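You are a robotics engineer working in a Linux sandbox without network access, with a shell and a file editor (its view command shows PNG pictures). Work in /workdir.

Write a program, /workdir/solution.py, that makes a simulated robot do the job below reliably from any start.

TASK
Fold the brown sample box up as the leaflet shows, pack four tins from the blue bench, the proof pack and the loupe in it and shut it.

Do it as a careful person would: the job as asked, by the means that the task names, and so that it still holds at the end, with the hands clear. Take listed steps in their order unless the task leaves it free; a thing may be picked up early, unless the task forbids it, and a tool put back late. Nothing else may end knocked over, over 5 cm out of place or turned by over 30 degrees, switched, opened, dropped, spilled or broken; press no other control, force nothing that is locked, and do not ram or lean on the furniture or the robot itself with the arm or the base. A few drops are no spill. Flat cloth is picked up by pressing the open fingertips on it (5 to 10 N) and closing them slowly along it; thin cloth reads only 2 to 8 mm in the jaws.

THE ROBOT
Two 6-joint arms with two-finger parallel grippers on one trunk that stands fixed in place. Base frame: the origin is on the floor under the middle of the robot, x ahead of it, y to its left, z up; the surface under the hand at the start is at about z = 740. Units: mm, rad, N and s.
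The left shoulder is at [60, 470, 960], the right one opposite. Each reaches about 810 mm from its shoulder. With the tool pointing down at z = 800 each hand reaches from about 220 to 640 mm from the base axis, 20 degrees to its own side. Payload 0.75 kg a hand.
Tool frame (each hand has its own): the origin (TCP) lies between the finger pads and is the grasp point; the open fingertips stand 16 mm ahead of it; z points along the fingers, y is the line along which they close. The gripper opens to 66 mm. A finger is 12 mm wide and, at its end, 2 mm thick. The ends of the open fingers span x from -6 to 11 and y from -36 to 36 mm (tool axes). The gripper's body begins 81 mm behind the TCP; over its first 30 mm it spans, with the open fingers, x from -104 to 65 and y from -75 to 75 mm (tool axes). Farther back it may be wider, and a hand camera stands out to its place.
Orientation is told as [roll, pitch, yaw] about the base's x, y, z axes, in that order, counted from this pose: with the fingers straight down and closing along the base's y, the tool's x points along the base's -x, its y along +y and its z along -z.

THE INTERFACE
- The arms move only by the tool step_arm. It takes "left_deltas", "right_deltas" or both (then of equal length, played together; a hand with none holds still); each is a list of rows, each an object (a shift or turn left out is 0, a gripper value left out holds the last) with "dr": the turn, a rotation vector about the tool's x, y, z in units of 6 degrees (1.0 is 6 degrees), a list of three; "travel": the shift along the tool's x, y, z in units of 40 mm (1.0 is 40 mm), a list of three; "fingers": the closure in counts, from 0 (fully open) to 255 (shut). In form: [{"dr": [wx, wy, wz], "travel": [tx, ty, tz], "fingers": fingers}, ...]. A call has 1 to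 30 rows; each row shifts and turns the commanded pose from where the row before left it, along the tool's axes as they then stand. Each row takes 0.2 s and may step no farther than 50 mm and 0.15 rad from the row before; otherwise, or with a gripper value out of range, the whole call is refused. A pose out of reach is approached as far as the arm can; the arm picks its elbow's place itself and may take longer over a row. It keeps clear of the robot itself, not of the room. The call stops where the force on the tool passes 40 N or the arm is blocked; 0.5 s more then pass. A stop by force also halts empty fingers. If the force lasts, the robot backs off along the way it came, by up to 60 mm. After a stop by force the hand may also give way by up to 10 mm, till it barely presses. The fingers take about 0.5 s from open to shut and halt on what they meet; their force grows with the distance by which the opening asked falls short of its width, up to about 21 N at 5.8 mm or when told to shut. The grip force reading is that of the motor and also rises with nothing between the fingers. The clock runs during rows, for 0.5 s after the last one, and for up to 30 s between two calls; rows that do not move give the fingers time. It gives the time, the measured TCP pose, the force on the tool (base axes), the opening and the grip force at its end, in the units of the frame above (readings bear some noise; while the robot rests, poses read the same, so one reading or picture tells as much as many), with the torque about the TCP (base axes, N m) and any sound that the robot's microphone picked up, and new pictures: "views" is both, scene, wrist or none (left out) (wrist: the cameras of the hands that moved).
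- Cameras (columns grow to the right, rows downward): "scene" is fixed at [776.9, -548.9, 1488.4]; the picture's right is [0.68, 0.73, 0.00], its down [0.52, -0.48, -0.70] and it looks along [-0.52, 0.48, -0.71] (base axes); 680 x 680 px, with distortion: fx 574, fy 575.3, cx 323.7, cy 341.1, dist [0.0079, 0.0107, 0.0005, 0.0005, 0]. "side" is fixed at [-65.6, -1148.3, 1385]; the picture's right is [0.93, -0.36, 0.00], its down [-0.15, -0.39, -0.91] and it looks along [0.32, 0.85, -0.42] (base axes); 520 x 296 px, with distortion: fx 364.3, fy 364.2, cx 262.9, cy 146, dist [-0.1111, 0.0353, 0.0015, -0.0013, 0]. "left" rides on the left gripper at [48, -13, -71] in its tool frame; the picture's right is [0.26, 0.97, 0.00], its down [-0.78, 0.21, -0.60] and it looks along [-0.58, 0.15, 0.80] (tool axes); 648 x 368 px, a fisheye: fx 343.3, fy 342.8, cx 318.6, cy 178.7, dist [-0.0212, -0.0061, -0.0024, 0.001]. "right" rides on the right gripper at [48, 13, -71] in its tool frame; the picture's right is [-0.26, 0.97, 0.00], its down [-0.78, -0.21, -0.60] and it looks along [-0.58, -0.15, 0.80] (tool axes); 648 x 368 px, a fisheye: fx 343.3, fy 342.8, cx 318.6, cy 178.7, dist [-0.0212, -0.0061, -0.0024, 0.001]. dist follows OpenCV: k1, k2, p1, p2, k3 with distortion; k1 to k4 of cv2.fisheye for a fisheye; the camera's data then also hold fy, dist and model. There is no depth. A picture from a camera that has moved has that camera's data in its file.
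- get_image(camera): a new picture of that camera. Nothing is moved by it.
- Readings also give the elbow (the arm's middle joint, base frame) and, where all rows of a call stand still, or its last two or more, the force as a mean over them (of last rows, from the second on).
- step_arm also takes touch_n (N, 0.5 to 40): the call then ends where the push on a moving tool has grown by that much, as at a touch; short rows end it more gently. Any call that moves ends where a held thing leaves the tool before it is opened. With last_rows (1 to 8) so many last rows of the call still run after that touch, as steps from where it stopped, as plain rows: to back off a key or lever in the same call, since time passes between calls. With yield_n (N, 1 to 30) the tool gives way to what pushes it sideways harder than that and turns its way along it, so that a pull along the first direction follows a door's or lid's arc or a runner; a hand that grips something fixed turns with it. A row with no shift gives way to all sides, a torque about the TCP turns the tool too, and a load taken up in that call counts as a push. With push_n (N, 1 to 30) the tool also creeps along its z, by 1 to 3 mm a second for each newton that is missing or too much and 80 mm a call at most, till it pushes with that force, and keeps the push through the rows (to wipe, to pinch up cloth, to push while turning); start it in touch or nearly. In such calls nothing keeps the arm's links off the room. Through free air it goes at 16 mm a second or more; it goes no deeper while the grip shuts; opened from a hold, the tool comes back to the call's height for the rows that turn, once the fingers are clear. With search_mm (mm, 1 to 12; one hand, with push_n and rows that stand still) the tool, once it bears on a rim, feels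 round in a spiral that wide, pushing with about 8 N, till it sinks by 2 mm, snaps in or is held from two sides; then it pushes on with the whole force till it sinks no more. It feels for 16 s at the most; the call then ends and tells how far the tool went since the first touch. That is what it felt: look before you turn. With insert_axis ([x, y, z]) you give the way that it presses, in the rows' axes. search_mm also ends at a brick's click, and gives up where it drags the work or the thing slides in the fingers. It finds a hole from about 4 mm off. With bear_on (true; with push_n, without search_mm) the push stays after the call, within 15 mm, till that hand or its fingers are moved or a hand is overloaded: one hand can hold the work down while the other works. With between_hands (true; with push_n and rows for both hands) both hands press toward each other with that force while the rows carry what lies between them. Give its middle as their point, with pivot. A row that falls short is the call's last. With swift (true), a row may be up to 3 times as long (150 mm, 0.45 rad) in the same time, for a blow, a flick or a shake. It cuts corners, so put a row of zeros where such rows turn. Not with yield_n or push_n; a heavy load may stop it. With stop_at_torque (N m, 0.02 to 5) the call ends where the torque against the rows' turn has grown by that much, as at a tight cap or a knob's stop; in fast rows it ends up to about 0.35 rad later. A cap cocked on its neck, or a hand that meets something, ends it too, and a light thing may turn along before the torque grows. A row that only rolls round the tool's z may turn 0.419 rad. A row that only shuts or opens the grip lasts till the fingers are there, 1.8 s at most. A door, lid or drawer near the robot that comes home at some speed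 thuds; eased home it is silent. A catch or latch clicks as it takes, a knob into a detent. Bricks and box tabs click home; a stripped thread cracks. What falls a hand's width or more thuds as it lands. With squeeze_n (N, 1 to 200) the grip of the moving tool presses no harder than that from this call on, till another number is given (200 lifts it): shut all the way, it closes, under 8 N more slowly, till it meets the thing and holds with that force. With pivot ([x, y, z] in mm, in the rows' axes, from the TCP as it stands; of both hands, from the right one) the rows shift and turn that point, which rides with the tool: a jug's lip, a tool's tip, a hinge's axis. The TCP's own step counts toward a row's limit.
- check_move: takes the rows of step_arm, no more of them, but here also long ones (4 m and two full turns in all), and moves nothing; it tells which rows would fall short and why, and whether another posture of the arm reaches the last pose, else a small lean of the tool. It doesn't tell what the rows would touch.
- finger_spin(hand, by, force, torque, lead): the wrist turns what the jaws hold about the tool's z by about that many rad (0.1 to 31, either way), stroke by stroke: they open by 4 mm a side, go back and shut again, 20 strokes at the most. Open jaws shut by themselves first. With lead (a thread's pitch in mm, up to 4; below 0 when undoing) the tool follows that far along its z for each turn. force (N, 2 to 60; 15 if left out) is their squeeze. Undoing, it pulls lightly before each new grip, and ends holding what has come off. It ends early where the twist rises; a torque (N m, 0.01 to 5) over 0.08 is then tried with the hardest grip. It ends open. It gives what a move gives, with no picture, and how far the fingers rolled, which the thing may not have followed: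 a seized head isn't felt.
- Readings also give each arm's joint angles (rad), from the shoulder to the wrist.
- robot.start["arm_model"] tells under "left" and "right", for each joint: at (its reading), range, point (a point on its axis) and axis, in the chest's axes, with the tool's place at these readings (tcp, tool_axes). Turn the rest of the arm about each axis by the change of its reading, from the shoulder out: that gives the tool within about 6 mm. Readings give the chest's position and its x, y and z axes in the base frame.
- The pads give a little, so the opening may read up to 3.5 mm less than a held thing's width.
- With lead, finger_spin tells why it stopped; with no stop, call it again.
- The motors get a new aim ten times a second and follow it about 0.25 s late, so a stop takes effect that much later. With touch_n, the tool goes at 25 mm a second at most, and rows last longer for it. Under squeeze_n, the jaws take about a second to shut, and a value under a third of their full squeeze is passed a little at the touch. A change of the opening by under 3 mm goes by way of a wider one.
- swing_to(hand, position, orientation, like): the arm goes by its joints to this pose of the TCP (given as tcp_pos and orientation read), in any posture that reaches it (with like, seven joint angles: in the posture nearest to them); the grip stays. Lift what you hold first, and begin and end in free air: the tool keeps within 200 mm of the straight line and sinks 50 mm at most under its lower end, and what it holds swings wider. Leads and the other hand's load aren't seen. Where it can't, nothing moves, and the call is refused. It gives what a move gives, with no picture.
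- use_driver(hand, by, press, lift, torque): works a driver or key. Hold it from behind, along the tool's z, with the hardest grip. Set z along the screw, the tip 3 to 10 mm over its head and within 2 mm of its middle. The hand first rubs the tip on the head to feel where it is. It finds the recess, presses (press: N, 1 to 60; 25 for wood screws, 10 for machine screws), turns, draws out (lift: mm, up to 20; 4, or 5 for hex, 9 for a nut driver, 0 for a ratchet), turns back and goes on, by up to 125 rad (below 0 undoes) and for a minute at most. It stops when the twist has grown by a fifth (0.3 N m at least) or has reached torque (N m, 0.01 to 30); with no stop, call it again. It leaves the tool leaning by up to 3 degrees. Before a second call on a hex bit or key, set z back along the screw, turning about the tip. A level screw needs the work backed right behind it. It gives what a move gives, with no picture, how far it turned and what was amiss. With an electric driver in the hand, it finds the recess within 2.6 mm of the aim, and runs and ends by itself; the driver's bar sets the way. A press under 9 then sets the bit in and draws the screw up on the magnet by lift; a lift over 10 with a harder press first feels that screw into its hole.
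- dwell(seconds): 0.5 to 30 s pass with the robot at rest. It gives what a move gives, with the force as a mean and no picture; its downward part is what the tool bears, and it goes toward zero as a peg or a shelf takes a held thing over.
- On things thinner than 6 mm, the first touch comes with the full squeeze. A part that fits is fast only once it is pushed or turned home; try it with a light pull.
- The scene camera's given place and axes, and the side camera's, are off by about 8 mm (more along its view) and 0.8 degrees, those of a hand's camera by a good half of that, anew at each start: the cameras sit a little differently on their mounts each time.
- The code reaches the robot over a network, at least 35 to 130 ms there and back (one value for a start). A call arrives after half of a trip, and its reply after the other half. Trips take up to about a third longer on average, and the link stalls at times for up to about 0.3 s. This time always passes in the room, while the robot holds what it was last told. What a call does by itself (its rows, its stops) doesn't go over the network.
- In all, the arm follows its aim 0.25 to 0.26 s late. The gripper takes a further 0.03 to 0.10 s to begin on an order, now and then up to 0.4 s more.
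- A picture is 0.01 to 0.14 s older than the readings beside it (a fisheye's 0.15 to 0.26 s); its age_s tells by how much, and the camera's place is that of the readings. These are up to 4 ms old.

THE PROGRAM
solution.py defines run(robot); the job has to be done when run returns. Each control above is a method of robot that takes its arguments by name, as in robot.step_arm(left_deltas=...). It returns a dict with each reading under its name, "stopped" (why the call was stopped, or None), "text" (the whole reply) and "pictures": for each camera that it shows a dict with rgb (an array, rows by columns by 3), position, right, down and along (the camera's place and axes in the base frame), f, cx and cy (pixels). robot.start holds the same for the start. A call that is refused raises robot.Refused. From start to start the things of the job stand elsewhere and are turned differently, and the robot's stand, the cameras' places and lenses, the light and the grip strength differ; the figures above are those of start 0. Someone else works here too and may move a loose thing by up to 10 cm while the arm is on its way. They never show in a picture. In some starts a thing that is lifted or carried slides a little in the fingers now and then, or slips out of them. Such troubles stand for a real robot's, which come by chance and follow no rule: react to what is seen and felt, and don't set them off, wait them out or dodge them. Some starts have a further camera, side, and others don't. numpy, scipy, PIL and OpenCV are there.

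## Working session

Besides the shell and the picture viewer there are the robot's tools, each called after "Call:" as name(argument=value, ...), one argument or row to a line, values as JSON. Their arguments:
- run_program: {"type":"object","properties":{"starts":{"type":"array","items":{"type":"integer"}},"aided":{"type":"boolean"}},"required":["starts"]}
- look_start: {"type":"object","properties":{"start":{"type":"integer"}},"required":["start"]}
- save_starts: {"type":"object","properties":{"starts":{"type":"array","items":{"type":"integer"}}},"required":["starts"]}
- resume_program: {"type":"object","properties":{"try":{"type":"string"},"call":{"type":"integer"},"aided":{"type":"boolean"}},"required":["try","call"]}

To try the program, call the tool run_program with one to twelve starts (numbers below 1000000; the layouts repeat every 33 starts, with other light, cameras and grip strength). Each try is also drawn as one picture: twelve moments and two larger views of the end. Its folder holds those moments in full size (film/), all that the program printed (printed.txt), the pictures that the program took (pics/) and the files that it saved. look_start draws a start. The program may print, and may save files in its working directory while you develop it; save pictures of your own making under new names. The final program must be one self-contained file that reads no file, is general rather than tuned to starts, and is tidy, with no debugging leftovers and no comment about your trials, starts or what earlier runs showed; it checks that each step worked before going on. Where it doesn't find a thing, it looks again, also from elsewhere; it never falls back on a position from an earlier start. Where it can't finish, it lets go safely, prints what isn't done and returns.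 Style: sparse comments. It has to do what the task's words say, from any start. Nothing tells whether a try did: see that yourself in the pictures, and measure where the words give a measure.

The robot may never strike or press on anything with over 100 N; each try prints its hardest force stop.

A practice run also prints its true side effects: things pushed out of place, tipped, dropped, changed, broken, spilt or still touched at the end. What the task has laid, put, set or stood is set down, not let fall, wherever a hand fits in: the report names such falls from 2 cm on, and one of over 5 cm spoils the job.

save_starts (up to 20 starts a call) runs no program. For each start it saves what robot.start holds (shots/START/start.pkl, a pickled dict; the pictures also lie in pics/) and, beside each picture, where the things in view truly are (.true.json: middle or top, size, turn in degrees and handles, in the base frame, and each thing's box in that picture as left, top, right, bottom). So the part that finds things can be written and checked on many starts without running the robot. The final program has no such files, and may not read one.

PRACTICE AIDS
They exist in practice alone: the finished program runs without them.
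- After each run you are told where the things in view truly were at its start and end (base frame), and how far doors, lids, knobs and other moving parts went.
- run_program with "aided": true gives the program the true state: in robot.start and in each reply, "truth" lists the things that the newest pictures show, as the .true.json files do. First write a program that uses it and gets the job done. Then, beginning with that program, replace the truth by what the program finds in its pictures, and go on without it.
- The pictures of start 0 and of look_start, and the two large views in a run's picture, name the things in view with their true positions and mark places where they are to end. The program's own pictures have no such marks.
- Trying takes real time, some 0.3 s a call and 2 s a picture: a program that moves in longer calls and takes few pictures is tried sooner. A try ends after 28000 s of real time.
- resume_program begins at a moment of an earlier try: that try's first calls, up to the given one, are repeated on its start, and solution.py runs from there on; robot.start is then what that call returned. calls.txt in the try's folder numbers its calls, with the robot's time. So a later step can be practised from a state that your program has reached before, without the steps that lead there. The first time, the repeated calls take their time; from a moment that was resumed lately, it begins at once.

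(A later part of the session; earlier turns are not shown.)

```bash
cd /workdir && for s in 44 45 46 49 53 57; do echo ==== $s; grep "STEP\|TROUBLE\|TRU" runs/047_start$s/log.txt | cut -c1-110 | awk '/STEP 9/{exit} {print}' | awk '!s[$0]++' | head -24; done; grep -n "def drag" -A32 runs/047_start57/solution.py | head -60; grep -n "def pry" -A42 runs/047_start57/solution.py
```

```text
==== 44
STEP 0 find the blank and the things call 0
STEP 1 make room round the blank call 22
STEP 2 raise the near side call 53
  TRU box 428 -16 742 y8 t0 
  TRU box 426 -15 742 y7 t0 
  TRU box 426 -14 742 y6 t0 
  TROUBLE the blank does not slide to where it is to be folded
  TRU box 424 -15 742 y5 t0 
  TRU box 420 -11 742 y3 t0 
  TRU box 419 -11 742 y3 t0 
  TROUBLE stopped in row 4 (right hand): the force on the tool passed its limit at 40 N (the readings are from
==== 45
STEP 0 find the blank and the things call 0
STEP 1 make room round the blank call 22
  TROUBLE there is no room to put the tin aside
  TRU box 403 59 741 y-4 t0 
STEP 2 raise the near side call 35
  TROUBLE the blank is out of reach
==== 46
STEP 0 find the blank and the things call 0
STEP 1 make room round the blank call 22
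STEP 2 raise the near side call 68
  TRU box 426 -20 741 y8 t0 
  TRU box 428 -15 742 y4 t0 
  TRU box 427 -13 742 y4 t0 
  TROUBLE stopped in row 4 (right hand): the force on the tool passed its limit at 40 N (the readings are from
  TRU box 427 -13 741 y4 t0 
  TRU box 425 -11 742 y2 t0 
  TRU box 425 -10 742 y2 t0 
  TRU box 440 -5 741 y6 t0 ns=81
STEP 3 raise the far side call 164
  TRU box 389 -9 741 y4 t0 
  TRU box 383 -11 742 y3 t0 
  TRU box 382 -10 742 y3 t0 
  TRU box 378 -11 741 y1 t0 ns=81
  TROUBLE it does not stand
  TRU box 378 -11 741 y1 t0 
  TRU box 372 -11 741 y-1 t0 fs=83 ns=81
STEP 4 fold the near back ear in call 251
  TRU box 366 -5 741 y4 t0 fs=83 ns=82
  TROUBLE it does not stay in
  TRU box 364 -11 742 y4 t0 
  TRU box 377 -13 742 y2 t0 
==== 49
STEP 0 find the blank and the things call 0
STEP 1 make room round the blank call 22
  TROUBLE the tin is not in the jaws
  TRU box 423 -80 741 y-4 t0 
STEP 2 raise the near side call 40
  TRU box 427 -16 742 y0 t0 
  TRU box 424 -12 742 y1 t0 
  TRU box 433 -10 741 y3 t0 ns=84
STEP 3 raise the far side call 84
  TRU box 381 -8 742 y3 t0 
  TRU box 371 -8 742 y2 t0 
  TRU box 365 -8 741 y0 t0 fs=84 ns=83
STEP 4 fold the near back ear in call 129
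  TRU box 353 6 742 y1 t0 fs=84 nbe=86 ns=84
STEP 5 fold the far back ear in call 147
  TRU box 373 -13 742 y2 t0 
  TRU box 374 -12 742 y2 t0 fbe=87 fs=84 ns=84
STEP 6 fold the near front ear in call 173
  TROUBLE the ear is not in the jaws
  TRU box 324 -26 742 y-21 t0 nbe=85
  TROUBLE right hand out of reach, approached as far as the arm can
==== 53
STEP 0 find the blank and the things call 0
STEP 1 make room round the blank call 22
STEP 2 raise the near side call 38
  TRU box 431 -7 742 y-2 t0 
  TRU box 423 -6 742 y-1 t0 
  TROUBLE stopped in row 4 (left hand): the force on the tool passed its limit at 40 N (the readings are from 
  TRU box 425 -6 741 y0 t0 
  TRU box 431 -5 741 y1 t0 nbe=-12 ns=87
STEP 3 raise the far side call 102
  TRU box 384 -6 742 y1 t0 nfe=-12
  TRU box 377 -6 742 y1 t0 nfe=-12
  TRU box 373 -7 741 y-1 t0 nbe=-12 ns=86
  TROUBLE it does not stand
  TRU box 373 -7 741 y-1 t0 nfe=-12
  TRU box 369 -7 741 y-2 t0 fs=13 nbe=-12 ns=86
==== 57
STEP 0 find the blank and the things call 0
STEP 1 make room round the blank call 22
STEP 2 raise the near side call 22
  TROUBLE stopped in row 11 (right hand): the force on the tool passed its limit at 40 N (the readings are fro
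  TRU box 388 -30 742 y-1 t0 
  TRU box 409 -6 742 y0 t0 
  TRU box 417 -5 741 y2 t0 nbe=-7 ns=85
STEP 3 raise the far side call 71
  TRU box 375 -5 742 y2 t0 nfe=-7
  TRU box 366 -6 742 y2 t0 nfe=-7
  TRU box 360 -6 741 y0 t0 nbe=-7 ns=85
  TROUBLE it does not stand
  TRU box 360 -6 741 y0 t0 nfe=-7
  TRU box 353 -7 741 y-3 t0 fs=84 nbe=-7 ns=85
STEP 4 fold the near back ear in call 153
  TRU box 359 -3 741 y-1 t0 
  TRU box 359 -3 741 y-1 t0 fs=84 nbe=87 nfe=-7 ns=85
STEP 5 fold the far back ear in call 179
  TRU box 359 -3 741 y-1 t0 fbe=87 fs=84 nfe=-7 ns=85
STEP 6 fold the near front ear in call 188
  TRU box 353 -8 741 y-3 t0 fbe=87 fs=84 nbe=87 ns=85
STEP 7 fold the far front ear in call 204
STEP 8 raise the front wall call 212
  TRU box 354 -6 741 y-3 t0 fbe=87 fs=67 nbe=87 ns=66
1292:    def drag_hold(self, hand, place):
1293-        """Where on the blank a hand presses, and its tool axes, so that it reaches from here to the place."""
1294-        spots = [(0, 150), (0, 200), (0, 250), (-60, 250)] if hand == 'left' else [
1295-            (0, -60), (0, -105), (0, -155), (-60, -155)]
1296-        for tilt, (u, v) in itertools.product((8, 20, 32, 42), spots + [(50, v) for _, v in spots]):
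1297-            ends = [box.point([u, v, CARD]) for box in (self.box, Box(place))]
1298-            R = pointing((np.mean(ends, 0) - shoulder(hand)) * [1, 1, 0], tilt)
1299-            if all(self.bench.inland[cells(end)] > 15 and reachable(hand, (end + shift - R @ TIP, R))
1300-                   for end in ends for shift in (Z * 80, -R[:, 0] * 45)):
1301-                return (u, v), R
1302-        raise Trouble('the blank is out of reach')
1303-
1304:    def drag(self, place, slack=1.0):
1305-        for _ in range(3):
1306-            if self.lies_at(place, slack):
1307-                return
1308-            for hand in HANDS:
1309-                self.let_go(hand)
1310-            holds = [self.drag_hold(hand, place) for hand in HANDS]
1311-
1312-            def poses(at, height):
1313-                return [(Box(at).point([*spot, height]) - R @ (TIP + X * 5), R) for spot, R in holds]
1314-
1315-            start = self.box.place.value.copy()
1316-            self.rig.fly(dict(zip(HANDS, poses(start, 80))), opening=0)
1317-            self.rig.together(poses(start, 11), step=14)
1318-            self.rig.together(poses(start, CARD), step=4)
1319-            ways = [b[0] - a[0] for a, b in zip(poses(start, 0), poses(place, 0))]
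1320-            self.rig.press(**{hand: 2.8 * way / (np.linalg.norm(way) + 2) - 7.5 * Z for hand, way in zip(HANDS, ways)})
1321-            self.rig.together(*[poses(at, CARD) for at in np.linspace(start, place, 5)[1:]], hold=2)
1322-            self.rig.press(left=0, right=0)
1323-            self.rig.together(poses(place, 80), step=20)
1324-            self.box.lay(place)
1325-            self.locate()
1326-        require(self.lies_at(place, 2 * slack), 'the blank does not slide to where it is to be folded')
1327-
1328-    def haul(self):
1329-        """Bring the erected box back within both hands' reach by its front wall."""
1330-        if not self.lies_at(self.work, 2.2):
1331-            self.grab_wall()
1332-            self.box.lay(self.work)
1333-            self.rig.move('right', self.at([0, -EAR, 15], pointing(X)), step=8, hold=2)
1334-            self.locate(['right'])
1335-
1336-    def pry(self, crease, out, length, R, push, lift):
1336:    def pry(self, crease, out, length, R, push, lift):
1337-        """Catch a flat panel's edge on the inside of an open finger and swing it up to 60 degrees."""
1338-        crease = np.r_[crease, CARD / 2]
1339-        tip = TIP + X * 6 * (R[2, 0] < -0.1) + Y * OPEN / 2 * np.sign(R[:, 1] @ out)
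1340-        edge, go = crease * [1, 1, 0] + out * length, self.guide('right', R, tip)
1341-
1342-        def arc(degrees, short=9):
1343-            return crease + (length - short) * raised(degrees, out)
1344-
1345-        self.rig.fly({'right': self.at(edge + out * 7 + Z * 80, R, tip)}, opening=OPEN)
1346-        go(edge + out * 7 + Z * 12, step=12)
1347-        self.rig.settle('right')
1348-        go(edge + out * 7, step=4, push=-4 * Z, hold=1)
1349-        # A first small lift leaves a gap under the edge, which the second stroke gets into.
1350-        go(edge, step=3, push=-2 * Z - push * out, hold=1)
1351-        go(push=-push * out, hold=1)
1352-        go(edge + Z * 7, step=3, hold=1)
1353-        go(edge + Z * 6 + out * 2, step=3, push=0, hold=1)
1354-        go(edge + out * 2, step=3, push=-4 * Z, hold=1)
1355-        go(edge - out, step=3, push=-3 * Z - push * out, hold=1)
1356-        go(push=-Z - push * out, hold=1)
1357-        go(push=Z - push * out, hold=1)
1358-        go(*[arc(degrees, 2) - Z for degrees in (10, 20, 30)], step=4, push=lift * Z - push * out)
1359-        go(arc(45, 4), arc(60, 8), step=5, push=-0.8 * push * out)
1360-        return go, arc
1361-
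1362-    def raise_side(self, s):
1363-        name, out = SIDES[s] + ' side', s * X
1364-        if self.box[name] < 76:
1365-            self.drag(self.work if s > 0 else self.near_place())
1366-            self.pin('left', (0, 62, CARD), 19)
1367-            go, arc = self.pry([s * SIDE, -30], out, 44.3, pointing(Y, 25, out, 10), 5, 2)
1368-            go(arc(80), arc(100), step=6, push=-3.5 * out)
1369-            go(arc(120), arc(146), step=6, push=-2.5 * (out + Z), hold=1)
1370-            go(push=-4.4 * out - 10 * Z, hold=4)
1371-            self.rig.wait(12)
1372-            go(arc(110), arc(80), arc(70) + Z * 45, step=10, push=0)
1373-            for ear in (' front ear', ' back ear'):
1374-                self.box.expect(SIDES[s] + ear, -8, 8)
1375-            self.locate(['right'], {name: (85, 0, 100)})
1376-            require(self.box[name] >= 76, 'it does not stand')
1377-
1378-    def fold_ear(self, su, sv):
```

```bash
cd /workdir && sed -n 1,110p src/sight.py; ls runs/050_start90/pics | head -40 | tr '\n' ' '
```

```text
BENCH, CARD = 740.0, 2.8
SIDE, END, EAR, WALL, LID, WING = 96.3, 81.5, 78.2, 45.0, 153.2, 92.1


def mirrored(half):
    return half + [(-u, v) for u, v in half[::-1]]


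def panels():
    """The flat blank: name -> parent, a point of the crease, the way out from it, outline."""
    parts = {
        'base': (None, (0, 0), X, mirrored([(SIDE, -END), (SIDE, END)])),
        'front': ('base', (0, -END), -Y, mirrored([(95, -126.9), (95, -END)])),
        'top': ('front', (0, -126.9), -Y, mirrored([(93.2, -133.5), (93.5, -126.9)])),
        'inner': ('top', (0, -133.5), -Y, mirrored([(37, -174.9), (39.1, -177.8), (69.1, -177.8), (71, -174.8),
                                                   (90.4, -174.8), (93.2, -133.5)])),
        'back': ('base', (0, END), Y, mirrored([(95, END), (95, 126.5)])),
        'lid': ('back', (0, 126.5), Y, mirrored([(WING, 126.5), (WING, 279.4)])),
        'flap': ('lid', (0, 279.7), Y, mirrored([(86.5, 279.4), (74.9, 314.6)]))}
    for s, name in ((1, 'far'), (-1, 'near')):
        def flip(outline):
            return [(s * u, v) for u, v in outline[::s]]
        parts[name + ' side'] = ('base', (s * SIDE, 0), s * X,
                                 flip([(SIDE, -EAR), (140.6, -EAR), (140.6, EAR), (SIDE, EAR)]))
        parts[name + ' front ear'] = (name + ' side', (0, -EAR), -Y, flip(
            [(98.5, -EAR), (98.5, -135.8), (128.7, -135.6), (138.7, -116.1), (138.6, -EAR)]))
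        parts[name + ' back ear'] = (name + ' side', (0, EAR), Y, flip(
            [(138.6, EAR), (138.8, 110), (128.7, 129.8), (98.6, 129.8), (98.6, EAR)]))
        parts[name + ' wing'] = ('lid', (s * WING, 0), s * X, flip(
            [(WING, 131.5), (102.6, 135.4), (114.9, 147.9), (128.2, 171.7), (128.2, 257.1), (WING, 271.3)]))
    return parts


def rim_points(outline, step=4.0):
    """Points along an outline and the way out from each; none counts near a corner."""
    corners = np.c_[np.array(outline, float), np.zeros(len(outline))]
    points, normals = [], []
    for a, b in zip(corners, np.roll(corners, -1, 0)):
        length = np.linalg.norm(b - a)
        for t in np.linspace(0, 1, int(length / step) + 1, endpoint=False):
            points.append(a + (b - a) * t)
            normals.append(np.cross(unit(b - a), Z) * (t > 0))
    return np.array(points), np.array(normals)


PANELS = panels()
NAMES = list(PANELS)
RIMS = [rim_points(PANELS[name][3]) for name in NAMES]
RIM_POINT, RIM_OUT = (np.concatenate(column) for column in zip(*RIMS))
RIM_PANEL = np.concatenate([np.full(len(rim[0]), i) for i, rim in enumerate(RIMS)])
CARRIED_BY = np.eye(len(NAMES))
for child in NAMES[1:]:
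    CARRIED_BY[NAMES.index(child)] += CARRIED_BY[NAMES.index(PANELS[child][0])]


FINGER_SEEN = np.array([[7.3, 33.5, 15.5], [2.5, 39, 0]])
FINGER_HULL = np.array([(x, y, z) for z, xs, ys in ((17, (-7, 9), (-1, 4)), (-6, (-15, 16), (0, 14)),
                                                    (-29, (-22, 22), (2, 24)), (-54, (-30, 27), (4, 27)),
                                                    (-70, (-30, 28), (0, 43))) for x in xs for y in ys], float)


class Box:
    """Where the box lies (x, y, yaw) and how far each crease is folded."""

    def __init__(self, place):
        self.folds = Unknown(np.full(len(NAMES), 1e-4))
        self.lay(place)

    def lay(self, place):
        self.place = Unknown([30, 30, 0.15], place)

    def point(self, at):
        centre, turn = self.frame
        return centre + np.asarray(at, float) @ turn.T

    def pose(self, point, R, tip=TIP):
        R = self.frame[1] @ R
        return self.point(point) - R @ tip, R

    @property
    def frame(self):
        return np.r_[self.place.value[:2], BENCH], rot(Z * self.place.value[2])

    def __getitem__(self, name):
        return np.degrees(self.folds.value[NAMES.index(name)])

    def expect(self, name, degrees, spread):
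        i = NAMES.index(name)
        self.folds.value[i] = self.folds.expected[i] = np.radians(degrees)
        self.folds.spread[i] = np.radians(spread)

    def shape(self):
        """Rim points with their outward and face normals, and each crease's point and axis."""
        centre, turn = self.frame
        frames, creases = {None: (centre + Z * CARD / 2, turn)}, []
        for (name, (parent, at, out, _)), angle in zip(PANELS.items(), self.folds.value):
            (p, R), at, axis = frames[parent], np.r_[at, 0.0], np.cross(out, Z)
            folded = R @ rot(axis * angle)
            frames[name] = (p + R @ at - folded @ at, folded)
            creases.append((p + R @ at, R @ axis))
        p, R = (np.array([frames[name][k] for name in NAMES])[RIM_PANEL] for k in (0, 1))
        return (p + np.einsum('nij,nj->ni', R, RIM_POINT), np.einsum('nij,nj->ni', R, RIM_OUT), R[:, :, 2],
                np.array(creases))


class Camera:
    def __init__(self, joints=None):
        self.joints = joints
000_left.json 000_left.png 000_right.json 000_right.png 000_scene.json 000_scene.png 000_side.json 000_side.png 001_left.json 001_left.png 001_right.json 001_right.png 001_scene.json 001_scene.png 002_left.json 002_left.png 003_left.json 003_left.png 004_left.json 004_left.png 006_left.json 006_left.png 007_left.json 007_left.png 008_left.json 008_left.png 010_left.json 010_left.png 011_left.json 011_left.png 012_left.json 012_left.png 014_left.json 014_left.png 015_right.json 015_right.png 017_right.json 017_right.png 018_right.json 018_right.png 
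```

```bash
cd /workdir && for s in 46 53 57; do echo ==== $s; grep "pry:1[2-9]\|pry:2[0-3]\|TROUBLE\|STOP" runs/047_start$s/log.txt | sed 's/raise_side:.>//; s/raise_front:.>/F /; s/ w6...//' | cut -c1-90 | awk '{$1="";$2="";print}' | head -46; done; grep -h -i "fell\|drop\|fall" runs/050_start*/printed.txt | cut -c1-300; ls runs/050_start55
```

```text
==== 46
  pry:12 R(-116,-25,8) e(-3.0,-1.3,2.9) F(-3,-9,20)
  pry:14 R(-109,-25,8) e(-6.8,0.0,3.0) F(1,2,0) STOP stopped in row 4 (right hand):
  in row 4 (right hand): the force on the tool passed its limit at 40 N (t
  pry:12 R(-116,-25,8) e(-0.7,1.3,3.3) F(-2,-7,17)
  pry:14 R(-109,-25,8) e(-1.7,1.4,2.9) F(-17,-13,13)
  pry:15 R(-109,-25,8) e(-1.8,2.2,3.3) F(-12,-7,11)
  pry:16 R(-109,-25,15) e(0.2,0.3,-1.9) F(-2,7,-11)
  pry:17 R(-111,-25,14) e(1.0,1.0,1.2) F(7,8,-7)
  pry:18 R(-111,-25,8) e(-0.1,-0.3,3.3) F(-2,-5,18)
  pry:19 R(-108,-25,8) e(-2.2,-0.2,2.9) F(-17,-12,18)
  pry:20 R(-108,-25,8) e(-0.7,-0.2,2.9) F(-19,-15,13)
  pry:21 R(-108,-25,8) e(-0.6,0.2,3.0) F(-13,-11,15)
  pry:22 R(-101,-25,30) e(2.1,-2.9,-5.0) F(-9,-2,-13)
  pry:23 R(-82,-25,41) e(-3.2,-1.4,-4.4) F(-16,-12,4)
  pry:12 R(116,-25,8) e(-1.1,-0.9,0.5) F(-19,-14,12)
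  pry:14 R(109,-25,8) e(-2.0,-0.6,1.2) F(26,13,-5)
  pry:15 R(109,-25,8) e(-2.2,-0.7,1.3) F(10,2,-5)
  pry:16 R(109,-25,15) e(-2.9,-0.8,-2.1) F(25,13,-9)
  pry:17 R(111,-25,14) e(-1.0,-0.5,-0.9) F(-16,-13,3)
  pry:18 R(111,-25,8) e(0.8,-1.1,0.1) F(-18,-13,10)
  pry:19 R(108,-25,8) e(-2.6,-0.9,1.2) F(6,-2,-4)
  pry:20 R(108,-25,8) e(-3.1,-1.2,1.3) F(9,1,-4)
  pry:21 R(108,-25,8) e(-2.9,-1.2,2.8) F(5,-1,-6)
  pry:22 R(101,-25,30) e(-26.0,20.7,1.0) F(11,9,-7)
  pry:23 R(82,-25,41) e(-21.1,13.9,-1.1) F(18,13,-6)
  does not stand
  pry:12 R(116,-25,8) e(-2.5,-1.9,0.5) F(-11,-10,12)
  pry:14 R(109,-25,8) e(-1.8,-0.8,1.1) F(25,11,-5)
  pry:15 R(109,-25,8) e(-2.1,-1.0,1.2) F(8,0,-5)
  pry:16 R(109,-25,15) e(-3.8,-2.3,-3.1) F(14,6,-8)
  pry:17 R(111,-25,14) e(-0.7,-1.2,0.6) F(-13,-9,4)
  pry:18 R(111,-25,8) e(0.6,-1.0,0.4) F(7,2,10)
  pry:19 R(108,-25,8) e(-3.0,-0.7,1.3) F(23,11,-5)
  pry:20 R(108,-25,8) e(-3.4,-0.8,1.3) F(25,11,-5)
  pry:21 R(108,-25,8) e(-3.6,-0.9,2.9) F(4,-3,-6)
  pry:22 R(101,-25,30) e(-2.2,-2.6,-2.1) F(24,12,-11)
  pry:23 R(82,-25,41) e(1.5,-2.9,3.4) F(22,11,-4)
  fold_ear:21 L(-79,40,27) e(8.2,25.9,-22.8) F(-3,6,-1) w0.0 STOP stopped in row 26
  does not stay in
  ear is not in the jaws
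  F pry:12 R(-10,-149,6) e(-0.8,-3.4,1.8) F(-0,-1,21)
  F pry:14 R(-10,-142,6) e(-0.8,-10.4,1.4) F(2,4,4) STOP stopped in row 4 (right ha
  in row 4 (right hand): the force on the tool passed its limit at 40 N (t
  F pry:12 R(-10,-149,6) e(-1.0,-4.2,1.3) F(-2,-4,24)
  F pry:14 R(-10,-142,6) e(-1.1,-11.3,1.2) F(3,3,5) STOP stopped in row 4 (right ha
  in row 4 (right hand): the force on the tool passed its limit at 41 N (t
==== 53
  pry:12 R(-116,-25,8) e(-1.3,-1.3,-0.7) F(-1,-5,12)
  pry:14 R(-109,-25,8) e(1.4,-4.1,-0.3) F(2,2,3) STOP stopped in row 4 (left hand):
  in row 4 (left hand): the force on the tool passed its limit at 40 N (th
  pry:12 R(-116,-25,8) e(-3.8,-3.0,-0.8) F(-2,-4,14)
  pry:14 R(-109,-25,8) e(2.4,-5.1,-0.5) F(-15,-12,12)
  pry:15 R(-109,-25,8) e(2.6,-5.3,-0.5) F(-15,-12,9)
  pry:16 R(-109,-25,15) e(3.1,-5.6,-5.3) F(-6,3,-10)
  pry:17 R(-111,-25,14) e(-0.2,-0.9,-2.4) F(5,9,-7)
  pry:18 R(-111,-25,8) e(-1.7,-2.3,-0.8) F(-3,-8,14)
  pry:19 R(-108,-25,8) e(2.3,-2.7,-0.5) F(-12,-9,10)
  pry:20 R(-108,-25,8) e(2.4,-2.0,-0.0) F(-9,-5,11)
  pry:21 R(-108,-25,8) e(3.6,-2.3,-0.2) F(-9,-5,5)
  pry:22 R(-101,-25,30) e(1.6,-3.1,-4.6) F(-8,-1,-11)
  pry:23 R(-82,-25,41) e(-5.3,0.6,-2.6) F(-15,-9,3)
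  pry:12 R(116,-25,8) e(-1.1,-0.5,-0.3) F(-13,-11,13)
  pry:14 R(109,-25,8) e(-2.4,-0.5,-0.2) F(24,12,-6)
  pry:15 R(109,-25,8) e(-3.0,-0.9,1.8) F(12,3,-5)
  pry:16 R(109,-25,15) e(-3.5,-1.1,-3.5) F(23,11,-9)
  pry:17 R(111,-25,14) e(0.4,0.3,-3.2) F(-10,-8,5)
  pry:18 R(111,-25,8) e(1.4,0.0,-0.7) F(8,4,9)
  pry:19 R(108,-25,8) e(-2.9,-0.3,-0.4) F(21,10,-3)
  pry:20 R(108,-25,8) e(-3.4,-0.6,-0.2) F(24,13,-7)
  pry:21 R(108,-25,8) e(-3.9,-0.8,3.0) F(2,-5,-5)
  pry:22 R(101,-25,30) e(-28.2,20.3,0.1) F(18,15,-7)
  pry:23 R(82,-25,41) e(-21.4,14.2,-3.1) F(17,13,-5)
  does not stand
  pry:12 R(116,-25,8) e(2.0,-0.1,-0.5) F(-5,-5,8)
  pry:14 R(109,-25,8) e(-1.3,0.4,-0.1) F(24,14,-6)
  pry:15 R(109,-25,8) e(-1.7,0.1,0.4) F(9,-0,-6)
  pry:16 R(109,-25,15) e(-2.4,-0.1,-2.0) F(23,12,-10)
  pry:17 R(111,-25,14) e(1.2,-0.9,0.6) F(-14,-10,4)
  pry:18 R(111,-25,8) e(2.6,-1.7,-0.5) F(-16,-12,10)
  pry:19 R(108,-25,8) e(-1.1,0.1,0.0) F(23,10,-4)
  pry:20 R(108,-25,8) e(-1.4,0.1,0.2) F(22,10,-4)
  pry:21 R(108,-25,8) e(-1.7,0.2,0.6) F(24,12,-8)
  pry:22 R(101,-25,30) e(-2.8,-1.6,0.6) F(24,11,-8)
  pry:23 R(82,-25,41) e(-21.4,14.6,-1.0) F(16,13,-6)
  does not stand
==== 57
  drag:17 L(46,204,3) e(-15.1,-17.9,-0.2) F(-1,1,2) w0.0 R(53,1,3) e(-22.3,-23.2,0.9)
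  in row 11 (right hand): the force on the tool passed its limit at 40 N (
  pry:12 R(-116,-25,8) e(-2.4,-1.2,-0.2) F(-11,-16,21)
  pry:14 R(-109,-25,8) e(1.1,1.1,0.5) F(-15,-13,11)
  pry:15 R(-109,-25,8) e(1.2,1.8,0.5) F(-10,-6,10)
  pry:16 R(-109,-25,15) e(2.0,1.1,-3.9) F(-4,6,-11)
  pry:17 R(-111,-25,14) e(1.0,1.5,-1.9) F(5,7,-7)
  pry:18 R(-111,-25,8) e(-0.4,0.2,0.2) F(-2,-6,16)
  pry:19 R(-108,-25,8) e(1.5,0.5,0.4) F(-10,-7,11)
  pry:20 R(-108,-25,8) e(1.9,0.6,0.5) F(-12,-7,13)
  pry:21 R(-108,-25,8) e(2.0,1.1,0.6) F(-13,-10,9)
  pry:22 R(-101,-25,30) e(2.8,-1.9,-3.7) F(-8,-1,-11)
  pry:23 R(-82,-25,41) e(-8.1,1.3,-5.7) F(-16,-12,3)
  pry:12 R(116,-25,8) e(-0.5,-3.4,0.9) F(-9,-8,12)
  pry:14 R(109,-25,8) e(0.4,-1.7,0.8) F(24,13,-4)
  pry:15 R(109,-25,8) e(0.1,-1.7,0.9) F(9,-0,-6)
  pry:16 R(109,-25,15) e(-3.2,-3.6,-1.5) F(25,13,-7)
  pry:17 R(111,-25,14) e(-2.7,-0.3,-1.3) F(-14,-12,4)
  pry:18 R(111,-25,8) e(-0.3,-1.2,0.8) F(-12,-10,11)
  pry:19 R(108,-25,8) e(-2.9,-2.5,0.7) F(19,9,-7)
  pry:20 R(108,-25,8) e(-4.1,-3.4,1.1) F(18,8,-6)
  pry:21 R(108,-25,8) e(-4.1,-3.2,3.3) F(14,4,-5)
  pry:22 R(101,-25,30) e(-29.0,19.3,0.3) F(16,13,-7)
  pry:23 R(82,-25,41) e(-22.6,12.9,-2.2) F(15,13,-6)
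  does not stand
  pry:12 R(116,-25,8) e(-1.2,-1.2,0.8) F(-1,-2,14)
  pry:14 R(109,-25,8) e(-0.5,-1.1,1.0) F(22,11,-4)
  pry:15 R(109,-25,8) e(-0.7,-1.1,1.0) F(22,9,-6)
  pry:16 R(109,-25,15) e(-2.8,-2.6,-1.8) F(22,11,-9)
  pry:17 R(111,-25,14) e(-2.9,-0.6,-0.4) F(-13,-11,4)
  pry:18 R(111,-25,8) e(-0.5,-0.8,0.6) F(-14,-12,12)
  pry:19 R(108,-25,8) e(-1.8,-1.0,0.8) F(23,11,-4)
  pry:20 R(108,-25,8) e(-2.4,-1.3,1.0) F(6,-2,-6)
  pry:21 R(108,-25,8) e(-2.6,-1.4,1.2) F(12,4,-7)
  pry:22 R(101,-25,30) e(-2.6,-2.7,-0.4) F(23,12,-9)
  pry:23 R(82,-25,41) e(2.6,-3.0,2.1) F(20,10,-5)
  F pry:12 R(-10,-149,6) e(0.8,-0.2,1.4) F(-5,-5,8)
  F pry:14 R(-10,-142,6) e(-0.4,-0.5,1.2) F(-9,-14,9)
  F pry:15 R(-10,-142,6) e(-0.2,-0.3,1.2) F(-10,-15,7)
  F pry:16 R(-10,-142,13) e(-0.1,0.2,-2.5) F(-1,-7,-10)
  F pry:17 R(-10,-144,12) e(2.7,1.7,1.9) F(6,6,-6)
  F pry:18 R(-10,-144,6) e(1.2,-1.5,1.3) F(0,1,17)
  F pry:19 R(-10,-141,6) e(1.4,-2.4,1.2) F(-8,-15,14)
  F pry:20 R(-10,-141,6) e(1.6,-0.8,1.4) F(-8,-13,10)
  F pry:21 R(-10,-141,6) e(1.4,-0.6,1.3) F(-6,-13,7)
  F pry:22 R(-10,-128,52) e(1.6,1.6,1.8) F(-1,-7,-8)
calls.txt
film
film.png
log.txt
pics
printed.txt
rec.pkl
solution.py
states.pkl
```

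```bash
cd /workdir && grep -n "def raise_front" -A16 runs/047_start57/solution.py; awk '/STEP 8/{p=1} /STEP 10/{exit} p' runs/047_start57/log.txt | grep -v "pin:\|pry:1\|pry:20\|pry:9" | cut -c1-140; cat mock.py | head -70; cat all.sh; cat runs/050_start55/printed.txt | head
```

```text
1411:    def raise_front(self):
1412-        """Stand the front wall up, and break the crease at its top between the fingers."""
1413-        if self.box['top'] > 25:
1414-            return
1415-        self.pin('left', (0, 68, CARD), opening=40)
1416-        go, arc = self.pry([-10, -END], -Y, 93.3, pointing(X, 0, -Y, 10), 4, 1)
1417-        go(arc(75), arc(88), step=6, push=1.5 * Y, hold=1)
1418-        self.jaws('right', [(-85, 60, -5, 40), (-85, 42, 0, 10)], side=-1, hold=1)
1419-
1420-        def under_crease(degrees, lean):
1421-            _, v, z = [0, -END, CARD / 2] + 40 * raised(degrees, -Y) + CARD / 2 * raised(degrees + 90, -Y)
1422-            return v, z, lean, 10
1423-
1424-        self.arms['right'].want = -2 * (Y + Z)
1425-        self.jaws('right', [under_crease(70, 10), under_crease(45, 20), under_crease(15, 30)])
1426-        self.rig.wait(5)
1427-        self.arms['right'].want = np.zeros(3)
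STEP 8 raise the front wall call 212
226 488s raise_front:5>pry:21 R(-10,-141,6) e(1.4,-0.6,1.3) F(-6,-13,7) w65.9
227 491s raise_front:5>pry:22 R(-10,-128,52) e(1.6,1.6,1.8) F(-1,-7,-8) w65.9
228 494s raise_front:5>pry:23 R(-10,-92,81) e(2.4,3.1,1.6) F(-6,-11,2) w65.9
229 496s raise_front:6 R(-10,-52,91) e(2.1,-0.3,0.2) F(-8,-12,1) w65.9
230 499s raise_front:7>jaws:7 R(-0,-80,42) e(3.1,1.3,2.9) F(-4,-9,2) w10.6
231 502s raise_front:14>jaws:7 R(-0,-124,16) e(3.0,-0.2,1.9) F(-7,-8,6) w9.9
232 508s raise_front:15
233 509s raise_front:17>jaws:7 R(-0,-114,32) e(2.3,0.1,1.2) F(8,11,-5) w9.1
234 512s raise_front:18>jaws:7 R(-0,-110,105) e(3.2,0.9,1.2) F(9,11,-3) w30.2
235 516s locate:2>look:3 R(21,-277,219) e(2.6,1.3,-0.9) F(8,5,-1) w65.9
  LOC (358.6,-10.6,-3.5) fbe=87 ffe=61 front=39 fs=68 inner=-2 nbe=87 nfe=61 ns=67 top=47 mis 0.004 [229, 331]
  TRU box 354 -6 741 y-3 t0 fbe=87 fs=67 nbe=87 ns=66
STEP 9 roll the inner wall over call 235
236 520s roll_inner_wall:4 R(-0,-157,96) e(0.9,-1.4,-1.0) F(-0,-1,3) w65.9
237 521s roll_inner_wall:5>jaws:7 R(-0,-157,61) e(0.5,-1.6,-3.5) F(0,-1,4) w65.9
238 527s roll_inner_wall:6>jaws:7 R(-0,-72,37) e(3.8,-1.3,7.3) F(-10,-14,19) w65.1
239 528s roll_inner_wall:8>jaws:7 R(-0,-62,33) e(3.1,-1.4,0.9) F(-6,-9,5) w43.4
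240 529s roll_inner_wall:8>jaws:7 R(-0,-65,25) e(3.2,1.4,3.6) F(-6,-8,7) w38.5
241 530s roll_inner_wall:8>jaws:7 R(-0,-68,16) e(2.6,2.6,4.8) F(2,3,1) w32.1 STOP stopped in row 2 (right hand): the held thing left the too
242 531s roll_inner_wall:8>jaws:7
243 532s roll_inner_wall:8>jaws:7 R(-0,-69,7) e(1.4,0.5,4.5) F(2,3,0) w30.4 STOP stopped in row 2 (right hand): the held thing left the tool
244 533s roll_inner_wall:8>jaws:7
245 534s roll_inner_wall:8>jaws:7 R(-0,-77,7) e(0.6,4.8,5.4) F(9,15,-5) w18.1
246 535s roll_inner_wall:10 R(-0,-77,7) e(0.9,1.1,5.0) F(7,9,-4) w8.3
247 537s roll_inner_wall:12 R(-0,-77,7) e(2.3,0.1,4.9) F(4,5,-4) w40.2
248 538s roll_inner_wall:15>jaws:7 R(-0,-83,90) e(1.1,-0.4,-1.3) F(-0,1,-8) w65.9
249 541s roll_inner_wall:17 R(-0,-78,73) e(1.9,0.2,2.7) F(-2,-3,3) w0.0
250 543s roll_inner_wall:19 R(0,-77,56) e(0.6,-2.6,0.7) F(1,2,5) w0.0
251 543s roll_inner_wall:20
252 544s roll_inner_wall:20
253 545s roll_inner_wall:21 R(0,-77,49) e(0.5,0.7,-0.2) F(2,2,6) w0.0 HEARD click, click
254 546s roll_inner_wall:23 R(0,-77,49) e(0.6,0.8,-0.6) F(-4,-6,12) w0.0
255 548s roll_inner_wall:23 R(0,-77,49) e(0.6,1.1,-1.2) F(-4,-7,18) w0.0
256 549s roll_inner_wall:23 R(0,-77,49) e(0.7,1.1,-1.4) F(0,-2,26) w0.0
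257 551s roll_inner_wall:24 R(0,-77,49) e(0.4,1.2,-1.2) F(-4,-7,4) w0.0
258 552s roll_inner_wall:25 R(0,-78,93) e(-0.8,1.7,2.4) F(1,1,-6) w0.0
259 555s locate:2>look:3 R(19,-279,219) e(0.9,0.6,2.0) F(10,5,0) w65.9
  LOC (359.4,-9.1,-3.6) fbe=87 ffe=64 front=90 fs=90 inner=90 nbe=87 nfe=62 ns=89 top=90 mis 0.025 [283, 328]
  TRU box 354 -5 741 y-3 t0 fbe=87 fs=89 inner=88 nbe=87 ns=90 top=91
# kinematic dry run of the dev build: python3 mock.py start...   (perception replaced by truth)
import sys,pickle,numpy as np,util,traceback,time
from scipy.spatial.transform import Rotation as Rot
from scipy.spatial.distance import cdist
S={'__name__':'sol'};exec(compile(open('solution.py').read(),'solution.py','exec'),S);globals().update({k:v for k,v in S.items() if k[0]!='_'})
src=open('exp/off.py').read();exec(src[src.index('REF='):src.index('def draw')])
class Mock:
    class Refused(Exception):pass
    def __init__(s,n):
        s.n=n;s.start=util.load(n);s.r=dict(s.start);s.aim={h:Arm(h,s.start).aim for h in HANDS};s.stat={};s.trail=[]
    def attach(s,g,G):
        s.g=g;T=util.truth(s.n);s.room=None
        def look(hands,spot,scene=True):
            for h in hands: g.let_go(h)
            g.rig.fly({h:station(h,spot) for h in hands},opening=66,hold=2);return []
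        g.look=look
        def survey():
            look(HANDS,OVER_THINGS[1])
            for h in HANDS:
                for sp in OVER_BLANK+OVER_THINGS[:1]: look([h],sp)
            look(HANDS,LOOKOUT)
            g.box=Box(boxpose(T));g.things=[Thing(t['name'],t['centre'][:2],np.radians(t['yaw'])) for t in T if t['name'] in WANTED]
            d=pickle.load(open('shots/benches.pkl','rb'))[s.n];g.bench=Bench.__new__(Bench);vars(g.bench).update(d)
            g.work=np.array([WORK_X,np.clip(g.box.point([0,70,0])[1]-70,*WORK_Y),0.])+OFF
        g.survey=survey
        def locate(hands=HANDS,creases=None,spot=LOOKOUT):
            look(hands,spot)
            for k,v in (creases or {}).items(): g.box.expect(k,v[0],5)
            if 'flap' in (creases or {}): g.box.expect('back',25,5)
            return []
        g.locate=locate
        g.view=lambda h:None;G['find_things']=lambda V,b,**k:list(s.packed) if k else [t for t in g.things]
        s.packed=[];bring=g.bring
        def bring2(t,R,route,end):
            bring(t,R,route,end);xy=(end[0]+end[1]@GRIP)[:2]
            if g.inside(xy): s.packed.append(Thing(t.kind,xy,np.arctan2(end[1][1,1],end[1][0,1])+np.pi/2))
            s.trail.append('%s%s>%s n%d h%d t%.0f'%(t.kind[0],f0(t.xy),f0(xy-g.work[:2]*g.inside(xy)),len(route),max(r[1] for r in route),np.degrees(np.arccos(-R[2,2]))))
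        g.bring=bring2;eh=g.ear_hold
        def eh2(*a):
            r=eh(*a);s.trail.append(str(r[2].args));return r
        g.ear_hold=eh2
    def note(s,k,v):
        step=[l for l in LOG if l.startswith('STEP')][-1].split()[1];d=s.stat.setdefault(k,{});d[step]=min(d.get(step,1e9),v)
        if v<dict(reach=12,q5=12,lim=6,stand=15,hands=22)[k]: log('  LOW',k,'%.0f'%v,getattr(s,'who','') if k=='hands' else '')
    def step_arm(s,**k):
        r=dict(s.r);r['stopped']=None;n=max(len(k.get(h+'_deltas',[])) for h in HANDS);r['time_s']+=n*.2+.6
        for i in range(n):
            P={}
            for h in HANDS:
                if h+'_deltas' in k:
                    row=k[h+'_deltas'][i];p,R=s.aim[h];t=np.array(row['travel'])*40;d=np.array(row['dr'])*np.radians(6)
                    assert np.linalg.norm(t)<=50 and np.linalg.norm(d)<=.15
                    s.aim[h]=(p+R@t,R@rot(d))
                    if 'fingers' in row:
                        w=66*(1-row['fingers']/255);f=sys._getframe()
                        while f and w<1:
                            if f.f_code.co_name=='pinch_ear': w=38
                            if f.f_code.co_name=='clamp': w=f.f_locals['thinnest']+1
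                            f=f.f_back
                        r[h+'_opening']=w
                    q=inverse(h,*s.aim[h],near=np.delete(r[h+'_joint angles'],2))
                    s.note('reach',605.9-np.linalg.norm(s.aim[h][0]-s.aim[h][1][:,2]*PALM-shoulder(h)));s.note('q5',np.degrees(q[4]));s.note('lim',np.degrees(np.minimum(q-Q_LOW,Q_HIGH-q).min()))
                    q=q+SAG*gravity(h,q);p,R=chain(h,q)[:2]
                    r[h+'_tcp_pos']=p;r[h+'_orientation']=Rot.from_matrix(R@DOWN).as_euler('xyz');r[h+'_joint angles']=np.insert(q,2,0)
                pts=np.r_[hand_points(r[h+'_opening']),[(x,y,z) for x in(-30,30) for y in(-30,30) for z in(-140,-170,-200,-230)]]
                P[h]=W=s.aim[h][0]+pts@s.aim[h][1].T
                s.note('stand',np.maximum(W[:,0]-180,np.maximum(W[:,2]-833,773-W[:,2])).min())
            D=cdist(*P.values());i,j=np.unravel_index(D.argmin(),D.shape);s.who=f0(pts[i])+f0(pts[j])+f0(P['left'][i]-P['right'][j]);s.note('hands',D.min())
        s.r=r;return r
    def dwell(s,seconds): s.r=dict(s.r);s.r['time_s']+=seconds;return s.r
# sh all.sh [mock options]: dry run of all layouts
python3 mock.py $(seq 0 16) $@ > /tmp/m1 2>&1 & python3 mock.py $(seq 17 32) $@ > /tmp/m2 2>&1; wait
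cat /tmp/m1 /tmp/m2 | sed 's/[tpl]([^;]*; //g' | tr '\n' ' ' | sed 's/##/\n/g; s/  */ /g' | cut -c1-220
Could not raise the near side: no ear of the blank is within reach
Could not raise the near side: no ear of the blank is within reach
Could not raise the near side: the ear is not in the jaws
FAILED 2 raise the near side
```

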